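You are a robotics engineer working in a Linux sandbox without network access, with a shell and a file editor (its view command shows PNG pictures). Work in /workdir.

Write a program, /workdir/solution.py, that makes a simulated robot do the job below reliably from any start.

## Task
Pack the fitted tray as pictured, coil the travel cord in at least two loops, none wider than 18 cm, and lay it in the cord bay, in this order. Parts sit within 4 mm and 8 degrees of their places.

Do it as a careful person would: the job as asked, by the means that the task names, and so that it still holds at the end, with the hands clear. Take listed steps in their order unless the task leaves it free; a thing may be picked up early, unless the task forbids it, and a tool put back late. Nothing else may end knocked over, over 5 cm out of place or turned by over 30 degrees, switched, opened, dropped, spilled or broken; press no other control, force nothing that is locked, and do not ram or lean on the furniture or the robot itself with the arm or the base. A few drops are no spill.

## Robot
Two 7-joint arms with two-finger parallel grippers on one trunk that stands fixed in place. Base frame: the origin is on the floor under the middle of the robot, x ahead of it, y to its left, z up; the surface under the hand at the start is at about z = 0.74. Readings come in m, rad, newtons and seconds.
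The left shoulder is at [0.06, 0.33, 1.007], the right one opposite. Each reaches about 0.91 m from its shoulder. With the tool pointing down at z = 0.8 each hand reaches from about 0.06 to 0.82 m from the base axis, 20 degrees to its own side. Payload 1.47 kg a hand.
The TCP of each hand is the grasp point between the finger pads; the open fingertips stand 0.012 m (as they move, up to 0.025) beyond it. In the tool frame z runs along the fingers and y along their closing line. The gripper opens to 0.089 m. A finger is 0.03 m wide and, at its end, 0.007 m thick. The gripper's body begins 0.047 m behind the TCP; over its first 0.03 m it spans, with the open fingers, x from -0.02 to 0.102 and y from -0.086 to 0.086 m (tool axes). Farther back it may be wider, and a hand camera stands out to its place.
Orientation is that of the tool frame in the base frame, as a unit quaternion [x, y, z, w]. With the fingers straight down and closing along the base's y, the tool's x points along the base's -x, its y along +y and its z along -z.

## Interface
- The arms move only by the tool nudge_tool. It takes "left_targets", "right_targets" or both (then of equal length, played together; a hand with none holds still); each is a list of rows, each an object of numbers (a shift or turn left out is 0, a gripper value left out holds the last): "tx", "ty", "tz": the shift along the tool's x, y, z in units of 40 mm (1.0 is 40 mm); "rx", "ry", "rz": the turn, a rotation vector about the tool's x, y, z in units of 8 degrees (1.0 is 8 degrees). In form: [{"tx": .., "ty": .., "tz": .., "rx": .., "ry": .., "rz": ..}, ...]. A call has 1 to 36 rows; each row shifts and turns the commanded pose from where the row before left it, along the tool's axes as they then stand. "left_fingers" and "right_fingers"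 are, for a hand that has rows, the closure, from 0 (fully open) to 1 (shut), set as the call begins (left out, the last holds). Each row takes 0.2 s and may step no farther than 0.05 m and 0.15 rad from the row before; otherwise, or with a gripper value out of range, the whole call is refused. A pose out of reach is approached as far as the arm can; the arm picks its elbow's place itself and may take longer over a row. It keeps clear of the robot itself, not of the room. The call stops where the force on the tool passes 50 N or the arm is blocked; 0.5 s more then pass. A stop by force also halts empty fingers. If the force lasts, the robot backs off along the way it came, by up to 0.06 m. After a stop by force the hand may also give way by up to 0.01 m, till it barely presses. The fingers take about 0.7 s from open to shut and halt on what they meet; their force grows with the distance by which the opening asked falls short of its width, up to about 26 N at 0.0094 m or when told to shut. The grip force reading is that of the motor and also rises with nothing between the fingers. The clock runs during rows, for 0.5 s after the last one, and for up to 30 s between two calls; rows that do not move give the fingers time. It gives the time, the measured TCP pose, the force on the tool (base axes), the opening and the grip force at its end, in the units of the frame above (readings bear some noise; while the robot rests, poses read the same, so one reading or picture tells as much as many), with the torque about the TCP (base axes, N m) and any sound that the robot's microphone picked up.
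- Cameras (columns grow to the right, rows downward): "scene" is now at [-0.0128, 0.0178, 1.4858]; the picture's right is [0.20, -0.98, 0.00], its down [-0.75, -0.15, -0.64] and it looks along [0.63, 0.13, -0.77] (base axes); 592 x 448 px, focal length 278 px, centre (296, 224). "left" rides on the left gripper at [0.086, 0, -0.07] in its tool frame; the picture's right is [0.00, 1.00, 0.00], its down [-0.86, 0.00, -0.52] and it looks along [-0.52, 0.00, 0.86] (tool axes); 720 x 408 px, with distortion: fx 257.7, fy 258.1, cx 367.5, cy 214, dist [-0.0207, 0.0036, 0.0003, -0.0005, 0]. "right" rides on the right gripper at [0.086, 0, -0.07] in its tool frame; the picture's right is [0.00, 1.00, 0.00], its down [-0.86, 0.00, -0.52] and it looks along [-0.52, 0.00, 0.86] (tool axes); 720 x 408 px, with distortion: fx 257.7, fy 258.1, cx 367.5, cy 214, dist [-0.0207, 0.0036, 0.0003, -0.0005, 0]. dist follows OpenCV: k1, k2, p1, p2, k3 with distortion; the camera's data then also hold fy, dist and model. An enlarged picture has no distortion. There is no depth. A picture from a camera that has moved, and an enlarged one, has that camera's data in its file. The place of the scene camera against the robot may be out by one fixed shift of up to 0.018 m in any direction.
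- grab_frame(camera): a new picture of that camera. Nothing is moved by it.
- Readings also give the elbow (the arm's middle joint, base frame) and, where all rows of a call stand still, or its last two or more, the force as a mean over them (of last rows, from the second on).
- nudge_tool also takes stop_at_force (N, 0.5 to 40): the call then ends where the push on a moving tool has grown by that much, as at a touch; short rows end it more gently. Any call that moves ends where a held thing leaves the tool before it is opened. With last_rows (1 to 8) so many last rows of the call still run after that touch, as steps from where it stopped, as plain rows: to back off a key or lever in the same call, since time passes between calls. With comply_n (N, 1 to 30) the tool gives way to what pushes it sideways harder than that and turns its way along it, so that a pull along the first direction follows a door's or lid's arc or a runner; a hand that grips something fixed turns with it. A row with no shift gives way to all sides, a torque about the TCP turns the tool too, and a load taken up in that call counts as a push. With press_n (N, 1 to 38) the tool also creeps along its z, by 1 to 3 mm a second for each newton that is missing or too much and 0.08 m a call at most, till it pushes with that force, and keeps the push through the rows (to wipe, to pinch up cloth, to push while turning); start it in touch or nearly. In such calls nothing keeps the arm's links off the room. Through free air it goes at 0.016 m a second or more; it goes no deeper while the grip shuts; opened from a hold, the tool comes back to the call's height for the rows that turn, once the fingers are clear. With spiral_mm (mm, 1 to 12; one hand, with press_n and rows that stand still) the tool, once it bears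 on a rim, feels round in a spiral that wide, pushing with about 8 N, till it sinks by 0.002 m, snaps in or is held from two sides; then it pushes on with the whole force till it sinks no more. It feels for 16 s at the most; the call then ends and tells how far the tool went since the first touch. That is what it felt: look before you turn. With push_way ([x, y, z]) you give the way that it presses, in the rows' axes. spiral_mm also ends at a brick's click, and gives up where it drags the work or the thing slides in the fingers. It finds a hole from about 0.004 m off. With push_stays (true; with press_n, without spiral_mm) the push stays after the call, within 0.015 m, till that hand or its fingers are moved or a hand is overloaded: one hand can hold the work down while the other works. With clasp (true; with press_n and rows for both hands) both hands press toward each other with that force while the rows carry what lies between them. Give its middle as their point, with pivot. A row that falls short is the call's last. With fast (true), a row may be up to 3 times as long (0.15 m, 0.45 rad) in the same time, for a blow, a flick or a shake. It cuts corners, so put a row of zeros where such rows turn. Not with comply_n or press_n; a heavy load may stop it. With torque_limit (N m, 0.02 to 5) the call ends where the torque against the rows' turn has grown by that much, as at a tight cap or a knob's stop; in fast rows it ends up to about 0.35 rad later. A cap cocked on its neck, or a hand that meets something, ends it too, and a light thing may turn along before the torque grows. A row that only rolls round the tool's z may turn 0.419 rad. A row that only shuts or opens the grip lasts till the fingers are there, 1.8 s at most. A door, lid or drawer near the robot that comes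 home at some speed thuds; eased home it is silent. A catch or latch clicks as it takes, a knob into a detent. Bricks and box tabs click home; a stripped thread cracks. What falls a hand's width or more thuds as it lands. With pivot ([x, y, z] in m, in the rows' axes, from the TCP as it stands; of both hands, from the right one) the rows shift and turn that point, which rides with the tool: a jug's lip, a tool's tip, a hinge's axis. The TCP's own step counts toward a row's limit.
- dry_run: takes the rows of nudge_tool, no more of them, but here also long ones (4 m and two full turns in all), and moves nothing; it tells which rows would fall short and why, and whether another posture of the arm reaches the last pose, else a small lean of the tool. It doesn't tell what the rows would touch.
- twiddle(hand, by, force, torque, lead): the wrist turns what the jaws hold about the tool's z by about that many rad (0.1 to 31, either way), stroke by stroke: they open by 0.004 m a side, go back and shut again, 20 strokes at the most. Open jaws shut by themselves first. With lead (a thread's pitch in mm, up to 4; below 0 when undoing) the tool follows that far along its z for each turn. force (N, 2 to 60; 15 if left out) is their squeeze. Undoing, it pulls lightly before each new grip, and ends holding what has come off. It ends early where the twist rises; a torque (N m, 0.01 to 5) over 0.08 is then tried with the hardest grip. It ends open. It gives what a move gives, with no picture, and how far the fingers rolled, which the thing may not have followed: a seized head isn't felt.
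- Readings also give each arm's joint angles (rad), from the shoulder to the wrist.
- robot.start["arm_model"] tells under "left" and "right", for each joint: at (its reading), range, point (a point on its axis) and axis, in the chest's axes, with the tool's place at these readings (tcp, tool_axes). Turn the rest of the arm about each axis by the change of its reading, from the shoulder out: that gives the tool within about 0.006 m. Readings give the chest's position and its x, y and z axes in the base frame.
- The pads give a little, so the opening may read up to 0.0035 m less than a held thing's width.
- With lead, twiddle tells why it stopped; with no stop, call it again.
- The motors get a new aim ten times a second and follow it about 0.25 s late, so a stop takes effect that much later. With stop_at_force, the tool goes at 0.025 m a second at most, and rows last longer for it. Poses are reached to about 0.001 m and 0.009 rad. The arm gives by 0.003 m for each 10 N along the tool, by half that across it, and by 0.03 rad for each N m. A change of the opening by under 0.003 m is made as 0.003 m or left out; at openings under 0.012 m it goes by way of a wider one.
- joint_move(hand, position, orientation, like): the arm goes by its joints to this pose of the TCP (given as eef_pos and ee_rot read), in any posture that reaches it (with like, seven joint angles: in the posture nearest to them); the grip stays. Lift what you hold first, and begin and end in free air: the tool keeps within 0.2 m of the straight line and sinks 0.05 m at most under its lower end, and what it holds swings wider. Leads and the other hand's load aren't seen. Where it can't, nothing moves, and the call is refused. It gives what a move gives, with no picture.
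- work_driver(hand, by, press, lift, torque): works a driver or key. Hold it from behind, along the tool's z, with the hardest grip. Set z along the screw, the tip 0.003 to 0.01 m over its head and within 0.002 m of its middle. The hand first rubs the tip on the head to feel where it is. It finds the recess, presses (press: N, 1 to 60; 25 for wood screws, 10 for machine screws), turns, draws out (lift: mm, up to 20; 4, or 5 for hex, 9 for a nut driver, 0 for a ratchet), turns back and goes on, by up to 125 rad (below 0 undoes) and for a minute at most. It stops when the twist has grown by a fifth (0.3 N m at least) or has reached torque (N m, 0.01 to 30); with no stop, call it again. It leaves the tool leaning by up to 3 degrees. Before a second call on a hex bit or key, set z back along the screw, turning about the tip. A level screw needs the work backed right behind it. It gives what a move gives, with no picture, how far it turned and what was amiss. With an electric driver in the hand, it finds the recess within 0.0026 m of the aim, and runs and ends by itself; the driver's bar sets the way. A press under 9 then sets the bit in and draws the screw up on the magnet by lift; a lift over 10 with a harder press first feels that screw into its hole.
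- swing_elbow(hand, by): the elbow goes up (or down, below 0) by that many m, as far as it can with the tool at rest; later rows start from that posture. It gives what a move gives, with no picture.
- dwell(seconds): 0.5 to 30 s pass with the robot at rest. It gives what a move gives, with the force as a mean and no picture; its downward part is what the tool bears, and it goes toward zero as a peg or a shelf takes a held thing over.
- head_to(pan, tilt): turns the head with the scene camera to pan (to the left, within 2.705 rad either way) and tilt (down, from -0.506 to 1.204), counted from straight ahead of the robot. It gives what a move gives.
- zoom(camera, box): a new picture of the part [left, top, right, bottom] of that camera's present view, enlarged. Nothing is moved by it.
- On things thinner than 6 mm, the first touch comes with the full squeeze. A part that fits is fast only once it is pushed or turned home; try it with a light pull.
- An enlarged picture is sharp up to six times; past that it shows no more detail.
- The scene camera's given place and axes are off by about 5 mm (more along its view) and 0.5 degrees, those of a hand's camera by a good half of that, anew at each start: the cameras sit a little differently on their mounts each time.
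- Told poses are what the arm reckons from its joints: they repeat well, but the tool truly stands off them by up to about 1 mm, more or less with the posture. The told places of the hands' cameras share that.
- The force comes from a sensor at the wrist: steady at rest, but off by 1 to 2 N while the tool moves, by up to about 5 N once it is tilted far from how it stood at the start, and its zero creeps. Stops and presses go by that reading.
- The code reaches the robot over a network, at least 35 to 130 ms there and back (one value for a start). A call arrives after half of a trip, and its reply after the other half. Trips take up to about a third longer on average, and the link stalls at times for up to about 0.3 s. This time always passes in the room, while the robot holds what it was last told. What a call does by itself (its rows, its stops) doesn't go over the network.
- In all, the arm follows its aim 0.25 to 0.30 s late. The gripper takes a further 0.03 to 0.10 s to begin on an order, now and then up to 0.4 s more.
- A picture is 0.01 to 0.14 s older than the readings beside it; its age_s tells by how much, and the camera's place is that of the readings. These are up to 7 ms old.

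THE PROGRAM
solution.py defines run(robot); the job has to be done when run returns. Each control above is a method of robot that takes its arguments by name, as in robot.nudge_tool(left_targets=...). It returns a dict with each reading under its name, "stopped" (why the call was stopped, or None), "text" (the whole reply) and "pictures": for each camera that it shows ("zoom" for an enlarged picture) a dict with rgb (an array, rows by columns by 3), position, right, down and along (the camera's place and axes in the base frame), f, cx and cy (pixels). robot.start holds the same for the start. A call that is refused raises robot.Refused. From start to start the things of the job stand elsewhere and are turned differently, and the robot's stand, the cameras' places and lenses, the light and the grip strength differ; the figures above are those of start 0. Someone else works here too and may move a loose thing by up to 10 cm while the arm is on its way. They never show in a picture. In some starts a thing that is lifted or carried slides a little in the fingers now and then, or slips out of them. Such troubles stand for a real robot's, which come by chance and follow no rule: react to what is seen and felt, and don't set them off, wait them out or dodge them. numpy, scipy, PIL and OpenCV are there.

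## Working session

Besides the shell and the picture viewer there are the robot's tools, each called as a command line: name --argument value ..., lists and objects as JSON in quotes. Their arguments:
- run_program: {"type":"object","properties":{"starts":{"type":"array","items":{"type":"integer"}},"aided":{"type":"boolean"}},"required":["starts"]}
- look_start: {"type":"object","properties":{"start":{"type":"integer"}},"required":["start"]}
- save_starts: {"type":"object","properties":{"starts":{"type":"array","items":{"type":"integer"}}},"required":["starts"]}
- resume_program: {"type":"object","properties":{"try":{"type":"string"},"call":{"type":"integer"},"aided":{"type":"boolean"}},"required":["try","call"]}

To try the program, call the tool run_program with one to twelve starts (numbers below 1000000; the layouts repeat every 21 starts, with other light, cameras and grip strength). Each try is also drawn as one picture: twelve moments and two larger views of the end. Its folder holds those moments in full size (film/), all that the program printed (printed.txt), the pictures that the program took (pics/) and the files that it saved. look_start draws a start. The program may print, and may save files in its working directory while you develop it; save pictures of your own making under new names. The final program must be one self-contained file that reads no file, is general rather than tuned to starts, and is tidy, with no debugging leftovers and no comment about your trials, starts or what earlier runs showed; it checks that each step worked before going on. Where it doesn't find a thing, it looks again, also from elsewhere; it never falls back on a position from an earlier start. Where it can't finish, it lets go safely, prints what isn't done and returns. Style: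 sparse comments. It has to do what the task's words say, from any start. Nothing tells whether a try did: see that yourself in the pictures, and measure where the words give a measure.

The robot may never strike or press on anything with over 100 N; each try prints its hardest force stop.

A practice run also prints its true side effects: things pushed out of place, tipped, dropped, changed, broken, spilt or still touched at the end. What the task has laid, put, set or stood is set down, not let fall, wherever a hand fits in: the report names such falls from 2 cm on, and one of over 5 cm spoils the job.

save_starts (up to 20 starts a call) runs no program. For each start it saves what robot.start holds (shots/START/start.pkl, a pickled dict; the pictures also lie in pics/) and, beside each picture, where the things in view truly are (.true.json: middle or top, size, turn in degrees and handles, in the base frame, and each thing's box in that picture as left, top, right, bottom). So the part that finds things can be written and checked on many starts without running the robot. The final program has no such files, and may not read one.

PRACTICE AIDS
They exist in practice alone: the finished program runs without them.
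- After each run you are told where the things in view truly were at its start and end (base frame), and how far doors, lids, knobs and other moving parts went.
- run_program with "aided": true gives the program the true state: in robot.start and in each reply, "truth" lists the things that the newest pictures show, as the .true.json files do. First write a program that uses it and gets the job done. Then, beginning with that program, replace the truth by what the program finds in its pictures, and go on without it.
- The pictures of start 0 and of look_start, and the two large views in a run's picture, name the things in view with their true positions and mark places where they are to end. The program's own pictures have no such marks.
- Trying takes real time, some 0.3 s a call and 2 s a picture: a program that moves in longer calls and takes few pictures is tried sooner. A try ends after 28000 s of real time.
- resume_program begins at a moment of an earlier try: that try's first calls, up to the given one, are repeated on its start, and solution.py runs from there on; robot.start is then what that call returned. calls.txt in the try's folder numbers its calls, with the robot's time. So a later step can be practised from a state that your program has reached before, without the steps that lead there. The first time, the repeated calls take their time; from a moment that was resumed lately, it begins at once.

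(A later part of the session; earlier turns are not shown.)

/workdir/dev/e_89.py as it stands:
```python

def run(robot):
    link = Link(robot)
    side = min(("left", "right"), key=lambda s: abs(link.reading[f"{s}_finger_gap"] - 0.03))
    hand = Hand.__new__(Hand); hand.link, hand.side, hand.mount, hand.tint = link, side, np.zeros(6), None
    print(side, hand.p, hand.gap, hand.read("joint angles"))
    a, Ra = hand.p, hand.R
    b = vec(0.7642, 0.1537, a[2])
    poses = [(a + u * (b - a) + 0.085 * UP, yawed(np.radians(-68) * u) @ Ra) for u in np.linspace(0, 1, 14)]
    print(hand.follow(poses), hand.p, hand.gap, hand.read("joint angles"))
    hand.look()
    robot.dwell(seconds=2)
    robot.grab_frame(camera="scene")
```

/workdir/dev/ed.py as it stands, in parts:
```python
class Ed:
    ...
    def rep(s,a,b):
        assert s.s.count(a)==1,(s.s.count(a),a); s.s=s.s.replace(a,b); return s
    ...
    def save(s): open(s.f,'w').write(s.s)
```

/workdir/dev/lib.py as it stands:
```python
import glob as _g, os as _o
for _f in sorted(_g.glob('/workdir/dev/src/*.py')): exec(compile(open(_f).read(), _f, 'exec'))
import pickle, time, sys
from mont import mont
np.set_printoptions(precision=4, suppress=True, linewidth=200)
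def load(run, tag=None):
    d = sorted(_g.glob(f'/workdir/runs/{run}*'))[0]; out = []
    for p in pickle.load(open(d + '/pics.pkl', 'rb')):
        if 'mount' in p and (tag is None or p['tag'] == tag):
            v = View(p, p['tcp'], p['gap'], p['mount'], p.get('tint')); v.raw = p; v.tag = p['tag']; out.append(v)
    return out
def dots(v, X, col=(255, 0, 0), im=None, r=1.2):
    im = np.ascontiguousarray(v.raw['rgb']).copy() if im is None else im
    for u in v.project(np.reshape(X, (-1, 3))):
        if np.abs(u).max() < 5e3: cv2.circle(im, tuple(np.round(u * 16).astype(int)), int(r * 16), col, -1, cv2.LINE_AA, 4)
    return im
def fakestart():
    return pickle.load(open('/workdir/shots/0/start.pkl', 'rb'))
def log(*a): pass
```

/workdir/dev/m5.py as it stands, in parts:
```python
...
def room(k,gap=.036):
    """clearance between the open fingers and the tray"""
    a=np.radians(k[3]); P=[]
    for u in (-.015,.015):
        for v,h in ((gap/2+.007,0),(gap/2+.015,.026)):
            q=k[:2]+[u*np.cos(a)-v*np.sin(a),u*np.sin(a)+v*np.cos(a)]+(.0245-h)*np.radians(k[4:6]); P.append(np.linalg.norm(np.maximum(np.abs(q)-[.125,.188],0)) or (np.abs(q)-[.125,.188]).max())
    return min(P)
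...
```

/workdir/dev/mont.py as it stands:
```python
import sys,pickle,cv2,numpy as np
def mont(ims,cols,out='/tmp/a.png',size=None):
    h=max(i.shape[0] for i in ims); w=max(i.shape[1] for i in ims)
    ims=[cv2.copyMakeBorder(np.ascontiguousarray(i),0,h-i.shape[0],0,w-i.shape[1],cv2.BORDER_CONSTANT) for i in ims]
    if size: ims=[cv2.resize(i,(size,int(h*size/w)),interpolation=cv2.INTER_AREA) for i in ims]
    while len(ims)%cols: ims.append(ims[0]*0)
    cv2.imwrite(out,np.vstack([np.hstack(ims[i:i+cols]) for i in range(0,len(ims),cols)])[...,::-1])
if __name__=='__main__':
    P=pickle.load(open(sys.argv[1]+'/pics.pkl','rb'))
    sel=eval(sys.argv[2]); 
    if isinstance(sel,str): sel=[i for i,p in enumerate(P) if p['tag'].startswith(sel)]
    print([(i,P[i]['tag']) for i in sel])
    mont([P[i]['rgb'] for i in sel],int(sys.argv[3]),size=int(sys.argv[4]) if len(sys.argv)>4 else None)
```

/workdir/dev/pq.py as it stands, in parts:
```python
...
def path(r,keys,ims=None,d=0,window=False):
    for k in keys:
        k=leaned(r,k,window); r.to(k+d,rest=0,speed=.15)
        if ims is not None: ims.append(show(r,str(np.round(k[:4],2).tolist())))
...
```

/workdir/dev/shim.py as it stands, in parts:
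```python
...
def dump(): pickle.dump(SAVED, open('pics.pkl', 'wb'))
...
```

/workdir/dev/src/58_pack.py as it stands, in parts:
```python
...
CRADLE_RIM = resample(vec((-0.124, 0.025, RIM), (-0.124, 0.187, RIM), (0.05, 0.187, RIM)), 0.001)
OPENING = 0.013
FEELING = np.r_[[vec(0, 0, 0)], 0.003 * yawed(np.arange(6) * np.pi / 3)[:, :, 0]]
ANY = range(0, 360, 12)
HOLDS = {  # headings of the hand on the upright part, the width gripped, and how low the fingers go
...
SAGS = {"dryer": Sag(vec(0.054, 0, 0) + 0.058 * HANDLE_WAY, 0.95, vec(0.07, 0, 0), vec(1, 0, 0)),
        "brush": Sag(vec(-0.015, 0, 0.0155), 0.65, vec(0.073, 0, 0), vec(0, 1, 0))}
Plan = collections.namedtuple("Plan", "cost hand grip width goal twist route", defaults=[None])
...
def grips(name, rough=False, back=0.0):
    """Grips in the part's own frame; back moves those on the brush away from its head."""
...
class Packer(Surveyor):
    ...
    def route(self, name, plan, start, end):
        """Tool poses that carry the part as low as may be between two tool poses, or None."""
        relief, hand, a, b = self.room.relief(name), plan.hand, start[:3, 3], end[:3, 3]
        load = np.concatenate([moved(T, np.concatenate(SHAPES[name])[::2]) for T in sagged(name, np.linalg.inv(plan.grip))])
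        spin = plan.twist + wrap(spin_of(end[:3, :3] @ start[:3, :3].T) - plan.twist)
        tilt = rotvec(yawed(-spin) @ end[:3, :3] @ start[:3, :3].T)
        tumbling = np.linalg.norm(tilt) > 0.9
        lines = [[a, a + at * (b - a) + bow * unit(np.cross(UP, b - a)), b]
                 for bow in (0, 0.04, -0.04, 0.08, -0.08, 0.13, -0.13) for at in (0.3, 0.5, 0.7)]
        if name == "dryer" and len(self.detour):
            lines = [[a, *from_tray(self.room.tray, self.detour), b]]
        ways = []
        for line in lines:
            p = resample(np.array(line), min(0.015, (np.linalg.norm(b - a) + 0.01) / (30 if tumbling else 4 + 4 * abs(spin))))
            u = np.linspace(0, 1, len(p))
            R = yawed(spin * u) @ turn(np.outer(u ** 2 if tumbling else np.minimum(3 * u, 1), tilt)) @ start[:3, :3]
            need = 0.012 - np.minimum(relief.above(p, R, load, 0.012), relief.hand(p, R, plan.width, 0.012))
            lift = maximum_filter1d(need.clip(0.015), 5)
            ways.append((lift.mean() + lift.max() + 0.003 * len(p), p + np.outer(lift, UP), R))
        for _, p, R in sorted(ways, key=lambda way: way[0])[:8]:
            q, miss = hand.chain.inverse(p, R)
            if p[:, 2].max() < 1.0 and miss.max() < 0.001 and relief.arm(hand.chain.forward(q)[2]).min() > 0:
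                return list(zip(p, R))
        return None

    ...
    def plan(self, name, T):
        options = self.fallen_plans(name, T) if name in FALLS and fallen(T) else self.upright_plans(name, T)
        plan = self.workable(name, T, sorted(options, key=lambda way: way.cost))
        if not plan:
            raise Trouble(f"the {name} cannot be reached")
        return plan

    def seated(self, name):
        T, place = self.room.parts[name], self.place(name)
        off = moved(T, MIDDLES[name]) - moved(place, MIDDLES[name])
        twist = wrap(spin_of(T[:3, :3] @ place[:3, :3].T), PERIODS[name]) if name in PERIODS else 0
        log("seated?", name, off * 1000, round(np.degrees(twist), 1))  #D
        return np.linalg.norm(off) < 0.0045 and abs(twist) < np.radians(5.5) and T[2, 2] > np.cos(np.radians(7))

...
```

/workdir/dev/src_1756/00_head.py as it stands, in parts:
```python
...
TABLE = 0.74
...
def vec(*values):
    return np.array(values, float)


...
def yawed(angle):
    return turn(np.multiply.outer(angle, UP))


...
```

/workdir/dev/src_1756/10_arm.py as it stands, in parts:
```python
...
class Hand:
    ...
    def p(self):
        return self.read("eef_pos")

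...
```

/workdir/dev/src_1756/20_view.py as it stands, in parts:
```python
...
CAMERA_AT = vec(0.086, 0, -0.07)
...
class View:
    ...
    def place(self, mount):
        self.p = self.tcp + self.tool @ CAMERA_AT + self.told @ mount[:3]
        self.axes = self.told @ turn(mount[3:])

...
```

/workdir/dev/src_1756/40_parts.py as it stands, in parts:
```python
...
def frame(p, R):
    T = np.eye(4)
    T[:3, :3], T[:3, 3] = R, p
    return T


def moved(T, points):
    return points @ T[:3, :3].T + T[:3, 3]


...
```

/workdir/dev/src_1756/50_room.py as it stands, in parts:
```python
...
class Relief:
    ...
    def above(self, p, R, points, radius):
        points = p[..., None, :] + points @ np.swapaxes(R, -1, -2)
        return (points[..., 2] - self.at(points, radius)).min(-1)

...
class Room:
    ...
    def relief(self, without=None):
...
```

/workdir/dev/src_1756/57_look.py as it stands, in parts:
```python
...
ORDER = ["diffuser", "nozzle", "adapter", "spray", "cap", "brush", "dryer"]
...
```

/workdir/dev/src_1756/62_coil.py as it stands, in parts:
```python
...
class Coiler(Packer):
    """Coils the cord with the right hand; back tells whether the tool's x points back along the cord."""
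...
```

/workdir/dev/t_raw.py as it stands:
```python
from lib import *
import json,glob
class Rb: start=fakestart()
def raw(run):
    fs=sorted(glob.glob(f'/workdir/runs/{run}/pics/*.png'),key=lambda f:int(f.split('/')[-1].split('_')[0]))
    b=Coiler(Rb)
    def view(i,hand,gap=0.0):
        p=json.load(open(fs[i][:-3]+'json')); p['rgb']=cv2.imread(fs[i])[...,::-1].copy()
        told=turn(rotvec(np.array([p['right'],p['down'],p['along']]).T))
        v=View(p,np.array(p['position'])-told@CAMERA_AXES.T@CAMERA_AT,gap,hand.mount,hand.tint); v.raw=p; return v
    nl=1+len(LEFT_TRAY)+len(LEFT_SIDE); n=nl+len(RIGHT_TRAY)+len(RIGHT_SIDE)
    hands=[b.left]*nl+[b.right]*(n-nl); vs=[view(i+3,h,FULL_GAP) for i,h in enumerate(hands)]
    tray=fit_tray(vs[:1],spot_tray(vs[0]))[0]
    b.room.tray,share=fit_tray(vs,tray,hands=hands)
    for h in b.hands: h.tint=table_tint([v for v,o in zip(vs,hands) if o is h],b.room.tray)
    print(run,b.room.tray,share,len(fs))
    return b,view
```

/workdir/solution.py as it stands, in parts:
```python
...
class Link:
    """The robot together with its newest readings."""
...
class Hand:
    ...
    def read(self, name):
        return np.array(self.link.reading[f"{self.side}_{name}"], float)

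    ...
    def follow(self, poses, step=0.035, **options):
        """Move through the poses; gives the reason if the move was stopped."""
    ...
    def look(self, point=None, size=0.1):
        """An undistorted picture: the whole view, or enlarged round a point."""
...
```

```bash
cd /workdir; cat > /tmp/t8.py <<'E'
import sys; sys.path.insert(0,'/workdir/dev')
from t_raw import *
b,view=raw('067_start89')
for n in ('diffuser','nozzle'): b.room.parts[n]=b.place(n)
T=frame(vec(.588,-.1847,TABLE),yawed(np.radians(-21.8))); b.room.parts['adapter']=T
cam=np.array(view(43,b.right).raw['position'])
G=sorted(grips('adapter'),key=lambda w:np.linalg.norm(moved(T@w[0],CAMERA_AT)-cam))[0][0]
rng=np.random.default_rng(0); out={}
tray0=b.room.tray.copy()
for k in range(40):
    b.room.tray=tray0+rng.normal(0,1,3)*(.001,.001,.003)
    for n in ('diffuser','nozzle'): b.room.parts[n]=frame(rng.normal(0,.001,3)*(1,1,0),np.eye(3))@b.place(n)
    goal=b.place('adapter')@frame(0,yawed(np.pi))
    r=b.route('adapter',Plan(0,b.left,G,.032,goal,np.radians(-68)),T@G,goal@G); r=r[:1]+r[1::2]+r[-1:]
    P=np.array([q for q,_ in r]); print(k,len(r),P[len(P)//2,:2].round(3),((P[:,2]-.7955+.74)*1000).round().astype(int))
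    out[k]=r
pickle.dump(out,open('/tmp/routes.pkl','wb'))
E
python3 /tmp/t8.py
```

```text
067_start89 [0.6742 0.0603 0.0004] 0.9100025713551041 82
0 15 [ 0.708 -0.034] [781 781 781 781 781 781 781 781 781 781 785 786 786 775 770]
1 15 [ 0.699 -0.027] [781 781 781 781 781 781 781 781 781 781 781 781 776 770 770]
2 16 [ 0.713 -0.009] [781 781 781 781 781 781 781 781 781 781 781 781 776 770 770 770]
3 15 [ 0.699 -0.027] [781 781 781 781 781 781 781 781 781 781 781 781 776 770 770]
4 15 [ 0.7   -0.027] [781 781 781 781 781 781 781 781 781 781 781 781 776 770 770]
5 16 [ 0.745 -0.038] [755 781 781 781 781 781 781 781 781 781 781 781 776 776 770 770]
6 15 [ 0.708 -0.034] [781 781 781 781 781 781 781 781 781 781 785 786 786 786 781]
7 16 [ 0.745 -0.039] [755 781 781 781 781 781 781 781 781 781 781 781 776 776 770 770]
8 16 [ 0.713 -0.01 ] [781 781 781 781 781 781 781 781 781 781 781 781 776 770 770 770]
9 15 [ 0.7   -0.027] [781 781 781 781 781 781 781 781 781 781 781 781 776 770 770]
10 15 [ 0.708 -0.034] [755 781 781 781 781 781 781 781 781 781 785 785 786 775 770]
11 15 [ 0.708 -0.034] [781 781 781 781 781 781 781 781 781 781 785 786 786 786 781]
12 15 [ 0.699 -0.027] [781 781 781 781 781 781 781 781 781 781 781 781 776 781 781]
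13 16 [ 0.713 -0.009] [781 781 781 781 781 781 781 781 781 781 781 781 776 775 770 770]
14 15 [ 0.699 -0.027] [781 781 781 781 781 781 781 781 781 781 781 781 776 781 781]
15 16 [ 0.713 -0.009] [781 781 781 781 781 781 781 781 781 781 781 781 781 770 770 770]
16 15 [ 0.7   -0.027] [781 781 781 781 781 781 781 781 781 781 781 781 776 770 770]
17 15 [ 0.7   -0.027] [781 781 781 781 781 781 781 781 781 781 781 781 776 770 770]
18 15 [ 0.699 -0.027] [781 781 781 781 781 781 781 781 781 781 781 781 776 770 770]
19 15 [ 0.708 -0.034] [781 781 781 781 781 781 781 781 781 781 785 786 786 775 770]
20 15 [ 0.7   -0.027] [781 781 781 781 781 781 781 781 781 781 781 781 776 770 770]
21 15 [ 0.7   -0.028] [781 781 781 781 781 781 781 781 781 781 781 781 776 770 770]
22 15 [ 0.708 -0.034] [781 781 781 781 781 781 781 781 781 781 785 785 786 775 770]
23 15 [ 0.699 -0.027] [781 781 781 781 781 781 781 781 781 781 781 781 776 781 781]
24 15 [ 0.7   -0.027] [781 781 781 781 781 781 781 781 781 781 781 785 786 775 770]
25 16 [ 0.714 -0.009] [781 781 781 781 781 781 781 781 781 781 781 781 776 770 770 770]
26 15 [ 0.7   -0.028] [781 781 781 781 781 781 781 781 781 781 781 781 776 770 770]
27 16 [ 0.713 -0.008] [755 781 781 781 781 781 781 781 781 781 781 781 776 775 770 770]
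28 16 [ 0.713 -0.01 ] [781 781 781 781 781 781 781 781 781 781 781 781 776 770 770 770]
29 15 [ 0.7   -0.027] [781 781 781 781 781 781 781 781 781 781 781 781 776 770 770]
30 16 [ 0.715 -0.009] [781 781 781 781 781 781 781 781 781 781 781 781 776 770 770 770]
31 16 [ 0.714 -0.009] [781 781 781 781 781 781 781 781 781 781 781 781 776 770 770 770]
32 15 [ 0.708 -0.034] [781 781 781 781 781 781 781 781 781 781 785 785 786 775 770]
33 15 [ 0.7   -0.027] [781 781 781 781 781 781 781 781 781 781 781 781 776 770 770]
34 15 [ 0.7   -0.027] [781 781 781 781 781 781 781 781 781 781 781 781 776 770 770]
35 15 [ 0.7   -0.027] [781 781 781 781 781 781 781 781 781 781 781 781 776 770 770]
36 16 [ 0.713 -0.01 ] [781 781 781 781 781 781 781 781 781 781 781 781 776 770 770 770]
37 15 [ 0.708 -0.034] [781 781 781 781 781 781 781 781 781 781 785 786 786 775 770]
38 16 [ 0.714 -0.01 ] [781 781 781 781 781 781 781 781 781 781 781 781 776 770 770 770]
39 15 [ 0.709 -0.035] [781 781 781 781 781 781 781 781 781 781 785 786 786 786 781]
```

```bash
cd /workdir; python3 - <<'E'
import pickle,numpy as np
r=pickle.load(open('/tmp/routes.pkl','rb'))[1]
P=np.array([q for q,_ in r]); R=np.array([Q for _,Q in r])
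open('dev/e_89.py','w').write(f'''
def run(robot):
    link = Link(robot)
    hand = Hand.__new__(Hand); hand.link, hand.side, hand.mount, hand.tint = link, "left", np.zeros(6), None
    P, R = np.array({P.round(4).tolist()}), np.array({R.round(5).tolist()})
    t = link.reading["time"]
    print(hand.follow(list(zip(P, R))), hand.p, hand.gap, hand.read("joint angles"), hand.read("wrist_force"), link.reading["time"] - t)
    hand.look(hand.p, 0.16)
    robot.grab_frame(camera="scene")
''')
E
cat dev/src/*.py dev/e_89.py | grep -v '#D' > solution.py; python3 -m py_compile solution.py
```

```text
(no output)
```

resume_program --try "067_start89" --call 125

```text
start 89: the program ran to its end; ended at 235 s after 3 calls; force stops 0; side effects: ds adapter is still touched; picture: runs/069_start89/film.png
truly, at the start (base frame, m): blue travel dryer middle [0.781, 0.403, 0.761], turned -92.0 degrees; diffuser bowl middle [0.768, -0.321, 0.768], turned 85.0 degrees; styling nozzle middle [0.672, -0.244, 0.767], turned -92.0 degrees; plug adapter middle [0.589, -0.185, 0.76], turned -22.0 degrees; heat spray middle [0.655, -0.326, 0.775], turned 130.0 degrees; round brush middle [0.869, -0.265, 0.755], turned -75.0 degrees; heat spray cap middle [0.419, -0.399, 0.752], turned -164.0 degrees; travel cord middle [0.561, 0.208, 0.743]; cord bay top [0.636, -0.038, 0.745], turned -90.0 degrees; travel dryer plug middle [0.515, -0.273, 0.748], turned -180.0 degrees; lint filter middle [0.55, -0.49, 0.749], turned -90.0 degrees; fitted tray middle [0.675, 0.06, 0.762], turned -90.0 degrees; motor carrier middle [0.65, -0.48, 0.752], turned -90.0 degrees; filter cap middle [0.55, -0.58, 0.752], turned -90.0 degrees; mica sleeve middle [0.75, -0.49, 0.771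], turned -90.0 degrees; fan rotor middle [0.65, -0.58, 0.753], turned -90.0 degrees
truly, at the end (base frame, m): blue travel dryer middle [0.781, 0.403, 0.761], turned -92.0 degrees; diffuser bowl middle [0.686, 0.109, 0.773], turned 100.0 degrees; styling nozzle middle [0.764, 0.211, 0.772], turned -89.0 degrees; plug adapter middle [0.763, 0.144, 0.783], turned -89.0 degrees; heat spray middle [0.655, -0.326, 0.775], turned 130.0 degrees; round brush middle [0.869, -0.265, 0.755], turned -75.0 degrees; heat spray cap middle [0.419, -0.399, 0.752], turned -164.0 degrees; travel cord middle [0.561, 0.208, 0.743]; cord bay top [0.636, -0.038, 0.745], turned -90.0 degrees; fitted tray middle [0.675, 0.06, 0.762], turned -90.0 degrees; packing leaflet middle [0.923, 0.075, 0.873], turned -88.0 degrees; lint filter middle [0.55, -0.49, 0.749], turned -90.0 degrees; filter cap middle [0.55, -0.58, 0.752], turned -90.0 degrees; travel dryer plug middle [0.515, -0.273, 0.748], turned -180.0 degrees
None [0.7624 0.1511 0.8258] 0.0318 [-0.143  1.159  0.632  0.855 -0.168  1.157 -1.381] [-0.8  0.2 -0.2] 3.8000000000000114
```

```bash
cd /workdir; cat > /tmp/mk89.py <<'E'
import pickle,numpy as np,sys
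r=pickle.load(open('/tmp/routes.pkl','rb'))[int(sys.argv[1])]
P=np.array([q for q,_ in r])+[0,0,float(sys.argv[2])]; R=np.array([Q for _,Q in r])
open('dev/e_89.py','w').write(f'''
def run(robot):
    link = Link(robot)
    hand = Hand.__new__(Hand); hand.link, hand.side, hand.mount, hand.tint = link, "left", np.zeros(6), None
    P, R = np.array({P.round(4).tolist()}), np.array({R.round(5).tolist()})
    t = link.reading["time"]
    print(hand.follow(list(zip(P, R))), hand.p, hand.gap, hand.read("joint angles"), hand.read("wrist_force"), link.reading["time"] - t)
    hand.look(hand.p, 0.16)
''')
E
python3 /tmp/mk89.py 5 0; cat dev/src/*.py dev/e_89.py | grep -v '#D' > solution.py; python3 -m py_compile solution.py
```

```text
(no output)
```

resume_program --try "067_start89" --call 125

```text
start 89: the program ran to its end; ended at 234 s after 2 calls; force stops 0; side effects: ds adapter is still touched; picture: runs/070_start89/film.png
truly, at the start (base frame, m): blue travel dryer middle [0.781, 0.403, 0.761], turned -92.0 degrees; diffuser bowl middle [0.768, -0.321, 0.768], turned 85.0 degrees; styling nozzle middle [0.672, -0.244, 0.767], turned -92.0 degrees; plug adapter middle [0.589, -0.185, 0.76], turned -22.0 degrees; heat spray middle [0.655, -0.326, 0.775], turned 130.0 degrees; round brush middle [0.869, -0.265, 0.755], turned -75.0 degrees; heat spray cap middle [0.419, -0.399, 0.752], turned -164.0 degrees; travel cord middle [0.561, 0.208, 0.743]; cord bay top [0.636, -0.038, 0.745], turned -90.0 degrees; travel dryer plug middle [0.515, -0.273, 0.748], turned -180.0 degrees; lint filter middle [0.55, -0.49, 0.749], turned -90.0 degrees; fitted tray middle [0.675, 0.06, 0.762], turned -90.0 degrees; motor carrier middle [0.65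, -0.48, 0.752], turned -90.0 degrees; filter cap middle [0.55, -0.58, 0.752], turned -90.0 degrees; mica sleeve middle [0.75, -0.49, 0.771], turned -90.0 degrees; fan rotor middle [0.65, -0.58, 0.753], turned -90.0 degrees
truly, at the end (base frame, m): blue travel dryer middle [0.788, 0.431, 0.761], turned -102.0 degrees; diffuser bowl middle [0.735, 0.188, 0.773], turned 101.0 degrees; styling nozzle middle [0.813, 0.291, 0.772], turned -88.0 degrees; plug adapter middle [0.764, 0.141, 0.79], turned -90.0 degrees; heat spray middle [0.655, -0.326, 0.775], turned 130.0 degrees; round brush middle [0.869, -0.265, 0.755], turned -75.0 degrees; heat spray cap middle [0.419, -0.399, 0.752], turned -164.0 degrees; travel cord middle [0.549, 0.223, 0.743]; cord bay top [0.69, 0.04, 0.745], turned -88.0 degrees; fitted tray middle [0.727, 0.139, 0.762], turned -88.0 degrees; packing leaflet middle [0.952, 0.087, 0.873], turned -90.0 degrees; lint filter middle [0.55, -0.49, 0.749], turned -90.0 degrees; filter cap middle [0.55, -0.58, 0.752], turned -90.0 degrees; travel dryer plug middle [0.515, -0.273, 0.748], turned -180.0 degrees
None [0.7641 0.1512 0.8321] 0.0318 [-0.145  1.15   0.627  0.859 -0.147  1.154 -1.388] [-0.5 -3.8  5.8] 3.8000000000000114
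```

```bash
cd /workdir; python3 /tmp/mk89.py 5 0.007; cat dev/src/*.py dev/e_89.py | grep -v '#D' > solution.py; python3 -m py_compile solution.py
```

```text
(no output)
```

resume_program --try "067_start89" --call 125

```text
start 89: the program ran to its end; ended at 234 s after 2 calls; force stops 0; side effects: ds adapter is still touched; picture: runs/071_start89/film.png
truly, at the start (base frame, m): blue travel dryer middle [0.781, 0.403, 0.761], turned -92.0 degrees; diffuser bowl middle [0.768, -0.321, 0.768], turned 85.0 degrees; styling nozzle middle [0.672, -0.244, 0.767], turned -92.0 degrees; plug adapter middle [0.589, -0.185, 0.76], turned -22.0 degrees; heat spray middle [0.655, -0.326, 0.775], turned 130.0 degrees; round brush middle [0.869, -0.265, 0.755], turned -75.0 degrees; heat spray cap middle [0.419, -0.399, 0.752], turned -164.0 degrees; travel cord middle [0.561, 0.208, 0.743]; cord bay top [0.636, -0.038, 0.745], turned -90.0 degrees; travel dryer plug middle [0.515, -0.273, 0.748], turned -180.0 degrees; lint filter middle [0.55, -0.49, 0.749], turned -90.0 degrees; fitted tray middle [0.675, 0.06, 0.762], turned -90.0 degrees; motor carrier middle [0.65, -0.48, 0.752], turned -90.0 degrees; filter cap middle [0.55, -0.58, 0.752], turned -90.0 degrees; mica sleeve middle [0.75, -0.49, 0.771], turned -90.0 degrees; fan rotor middle [0.65, -0.58, 0.753], turned -90.0 degrees
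truly, at the end (base frame, m): blue travel dryer middle [0.781, 0.403, 0.761], turned -92.0 degrees; diffuser bowl middle [0.686, 0.109, 0.773], turned 100.0 degrees; styling nozzle middle [0.764, 0.211, 0.772], turned -89.0 degrees; plug adapter middle [0.763, 0.147, 0.788], turned -89.0 degrees; heat spray middle [0.655, -0.326, 0.775], turned 130.0 degrees; round brush middle [0.869, -0.265, 0.755], turned -75.0 degrees; heat spray cap middle [0.419, -0.399, 0.752], turned -164.0 degrees; travel cord middle [0.561, 0.208, 0.743]; cord bay top [0.636, -0.038, 0.745], turned -90.0 degrees; fitted tray middle [0.675, 0.06, 0.762], turned -90.0 degrees; packing leaflet middle [0.923, 0.075, 0.873], turned -88.0 degrees; lint filter middle [0.55, -0.49, 0.749], turned -90.0 degrees; filter cap middle [0.55, -0.58, 0.752], turned -90.0 degrees; travel dryer plug middle [0.515, -0.273, 0.748], turned -180.0 degrees
None [0.763  0.1533 0.8326] 0.0318 [-0.14   1.141  0.611  0.859 -0.143  1.161 -1.381] [-0.6  0.4 -0.3] 3.8000000000000114
```

```bash
cd /workdir; python3 - <<'E'
import sys; sys.path.insert(0,'/workdir/dev')
from ed import Ed
e=Ed('58_pack.py')
e.rep('''            need = 0.012 - np.minimum(relief.above(p, R, load, 0.012), relief.hand(p, R, plan.width, 0.012))
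            lift = maximum_filter1d(need.clip(0.015), 5)
''','''            need = 0.012 - np.minimum(relief.above(p, R, load, 0.012) - SLIDE * (name not in SAGS), relief.hand(p, R, plan.width, 0.012))
            lift = maximum_filter1d(need.clip(0.015), 5 if name in SAGS else 7)
''')
e.rep("OPENING = 0.013\n","OPENING = 0.013\nSLIDE = 0.007  # by which a part may sink in the fingers on its way\n")
e.save()
E
ls shots | tr '\n' ' '; python3 -c "
import json,glob
f=glob.glob('/workdir/shots/0/**/*scene*.true.json',recursive=True); print(f); print(open(f[0]).read()[:900])"; grep -ln "plan(" dev/t_*.py
```

```text
0 1 10 11 12 13 14 15 16 17 18 19 2 3 4 5 6 7 8 9 ['/workdir/shots/0/pics/000_scene.true.json']
{"time_s": 0.0, "things": [{"name": "blue travel dryer", "centre": [0.731, 0.453, 0.761], "size": [0.174, 0.072, 0.162], "yaw": -92.0, "tilt": 98, "foot_top_z": [0.694, 0.827], "box": [201, 165, 244, 201]}, {"name": "diffuser bowl", "centre": [0.6, -0.26, 0.768], "size": [0.08, 0.08, 0.056], "yaw": -70.0, "tilt": 0, "foot_top_z": [0.74, 0.796], "box": [404, 227, 430, 253]}, {"name": "styling nozzle", "centre": [0.854, -0.149, 0.767], "size": [0.056, 0.051, 0.054], "yaw": 129.0, "tilt": 0, "foot_top_z": [0.74, 0.794], "box": [376, 176, 392, 193]}, {"name": "plug adapter", "centre": [0.645, -0.136, 0.76], "size": [0.038, 0.032, 0.04], "yaw": -63.0, "tilt": 0, "foot_top_z": [0.74, 0.78], "box": [372, 217, 388, 232]}, {"name": "heat spray", "centre": [0.748, -0.352, 0.775], "size": [0.028, 0.028, 0.07], "yaw": 129.0, "tilt": 0, "foot_top_z": [0.74, 0.81]}, {"name": "round brush", "centre": [
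dev/t_plan.py
dev/t_tr2.py
dev/t_ur.py
```

```bash
cd /workdir; cat > /tmp/t9.py <<'E'
import sys; sys.path.insert(0,'/workdir/dev')
import lib
from t_raw import *
from multiprocessing import Pool
N={'blue travel dryer':'dryer','diffuser bowl':'diffuser','styling nozzle':'nozzle','plug adapter':'adapter','heat spray':'spray','round brush':'brush','heat spray cap':'cap'}
def one(L):
    th={}
    for f in glob.glob(f'/workdir/shots/{L}/pics/*.true.json'):
        for t in json.load(open(f))['things']: th[t['name']]=t
    out=[]
    for slide in (0,.007):
        lib.SLIDE=slide; b=Coiler(Rb); c=th['cord bay']; c=c.get('top') or c['centre']; b.room.tray=vec(c[0]+.039,c[1]+.098,0)
        for k,n in N.items():
            if k in th and n!='dryer': b.room.parts[n]=frame(vec(*th[k]['centre'][:2],TABLE),yawed(np.radians(th[k]['yaw'])))
        o=[]
        for n in ORDER[:5]:
            if n not in b.room.parts: continue
            for _ in range(3):
                try: p=b.plan(n,b.room.parts[n])
                except Trouble: o.append(n+'!'); b.room.parts[n]=b.place(n); break
                o.append(f'{n[:2]}{p.hand.side[0]}{p.cost:.1f}/{1000*(max(q[2] for q,_ in p.route)-(b.room.parts[n]@p.grip)[2,3]):.0f}'); b.room.parts[n]=p.goal
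                if b.seated(n): break
        out.append(' '.join(o))
    return L,out
if __name__=='__main__':
    with Pool(2) as p:
        for L,o in p.imap(one,range(20)): print(L,o[0],'\n  ',o[1],flush=True)
E
time timeout 200 python3 /tmp/t9.py
```

```text
0 dir0.1/42 nor0.9/42 nol0.1/36 adl0.5/42 spr0.2/42 spl0.3/36 cal0.8/90 
   dir0.1/49 nor0.9/49 nol0.1/43 adl0.5/49 spr0.2/49 spl0.3/43 cal0.8/97
1 dir0.1/42 nor0.7/42 nol0.1/36 adl1.3/42 spr0.2/42 spl0.3/36 cal1.4/91 
   dir0.1/49 nor0.7/49 nol0.1/43 adl1.3/48 spr0.2/49 spl0.3/43 cal1.4/98
2 dir0.0/42 nol0.7/42 adr1.3/42 adl0.1/36 spr0.2/42 spl0.3/36 car0.7/92 
   dir0.0/49 nol0.7/49 adr1.3/49 adl0.1/43 spr0.2/49 spl0.3/43 car0.7/99
3 dir0.5/41 nol0.2/41 adr2.6/42 adl1.2/39 spl1.1/42 car0.3/42 cal0.7/89 
   dir0.5/48 nol0.2/48 adr2.6/49 adl1.2/43 spl1.1/49 car0.3/49 cal0.7/96
4 dir0.6/41 nor0.1/42 nol0.1/50 adr0.6/42 adl1.2/36 spr0.3/42 spl0.7/36 cal1.0/91 
   dir0.6/48 nor0.1/49 nol0.1/57 adr0.6/49 adl1.2/43 spr0.3/49 spl0.7/43 cal1.0/98
5 dir0.2/42 nor0.3/42 nol0.0/50 adl1.3/42 spr0.3/42 spl0.7/36 cal1.2/89 
   dir0.2/49 nor0.3/49 nol0.0/57 adl1.3/49 spr0.3/49 spl0.7/43 cal1.2/96
6 dil0.0/42 nor3.4/42 nol0.0/36 adl0.6/41 spl0.8/42 car0.3/42 cal0.6/89 
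   dil0.0/49 nor3.3/49 nol0.0/43 adl0.6/48 spl0.8/49 car0.3/49 cal0.6/96
7 dir0.1/42 nor1.8/42 nol0.0/36 adl0.8/41 spl0.3/42 cal0.6/90 
   dir0.1/49 nor1.8/49 nol0.0/43 adl0.8/48 spl0.3/49 cal0.6/97
8 dir0.0/42 nor1.0/42 nol0.1/36 adl0.4/42 spr0.2/42 spl0.3/36 car0.3/42 cal0.6/89 
   dir0.0/49 nor1.0/49 nol0.1/43 adl0.4/49 spr0.2/49 spl0.3/43 car0.3/49 cal0.6/96
9 dir0.4/41 nol0.6/42 adl0.7/42 spr0.2/42 spl0.3/36 car0.3/42 cal0.6/89 
   dir0.4/48 nol0.6/49 adl0.7/49 spr0.2/49 spl0.3/43 car0.3/49 cal0.6/96
10 dir0.1/42 nor2.9/42 nol0.1/36 adl1.3/42 spl0.3/41 cal1.4/90 
   dir0.1/49 nor2.9/49 nol0.1/43 adl1.3/48 spl0.3/48 cal1.4/97
11 dir0.5/42 nor0.0/42 nol0.0/50 adr2.4/42 adl1.1/39 spl1.0/41 car0.3/42 cal0.7/89 
   dir0.5/49 nor0.0/49 nol0.0/57 adr2.4/49 adl1.1/43 spl1.0/48 car0.3/49 cal0.7/96
12 dir0.0/42 nor0.6/42 nol0.1/36 adr0.1/42 adl0.1/36 spr0.2/42 spl0.3/36 cal0.7/92 
   dir0.0/49 nor0.6/49 nol0.1/43 adr0.1/49 adl0.1/43 spr0.2/49 spl0.3/43 cal0.7/99
13 dir0.1/41 nol0.4/41 adl0.9/41 spl1.5/41 car1.0/91 
   dir0.1/48 nol0.4/48 adl0.9/48 spl1.5/48 car1.0/98
14 dir0.1/42 nol0.1/41 adl1.4/41 spr0.7/41 car0.3/42 cal0.6/89 
   dir0.1/49 nol0.1/48 adl1.4/48 spr0.7/48 car0.3/49 cal0.6/96
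15 dil0.1/42 nor1.5/42 nol0.0/36 adl0.8/41 spr0.2/42 spl0.3/36 cal1.2/90 
   dil0.1/49 nor1.5/49 nol0.0/43 adl0.8/48 spr0.2/49 spl0.3/43 cal1.2/97
16 dir0.4/42 nol0.6/46 adl0.8/41 spl1.4/42 car1.0/90 
   dir0.4/49 nol0.6/53 adl0.8/48 spl1.4/49 car1.0/97
real	3m20.008s
user	0m0.540s
sys	0m0.070s
```

```bash
cd /workdir; pkill -f t9.py; python3 dev/final.py; python3 -c "import solution"; cp solution.py dev/final_072.py; diff dev/final_067.py solution.py; grep -n "#D\|log(\|TAG\|NCALL\|open(" solution.py
```

```text
2153 lines, longest 145
1198a1199
> SLIDE = 0.007  # by which a part may sink in the fingers on its way
1336,1337c1337,1338
<             need = 0.012 - np.minimum(relief.above(p, R, load, 0.012), relief.hand(p, R, plan.width, 0.012))
<             lift = maximum_filter1d(need.clip(0.015), 5)
---
>             need = 0.012 - np.minimum(relief.above(p, R, load, 0.012) - SLIDE * (name not in SAGS), relief.hand(p, R, plan.width, 0.012))
>             lift = maximum_filter1d(need.clip(0.015), 5 if name in SAGS else 7)
392:    return np.log((image[..., 0] + 4) / (image[..., 2] + 4))
602:    r, g, b = np.moveaxis(np.log(image + 6), -1, 0)
769:        shade = sample(np.log(masked(view).mean(2) + 6), view.project(points)).reshape(*points.shape[:2], 2, -1)
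```

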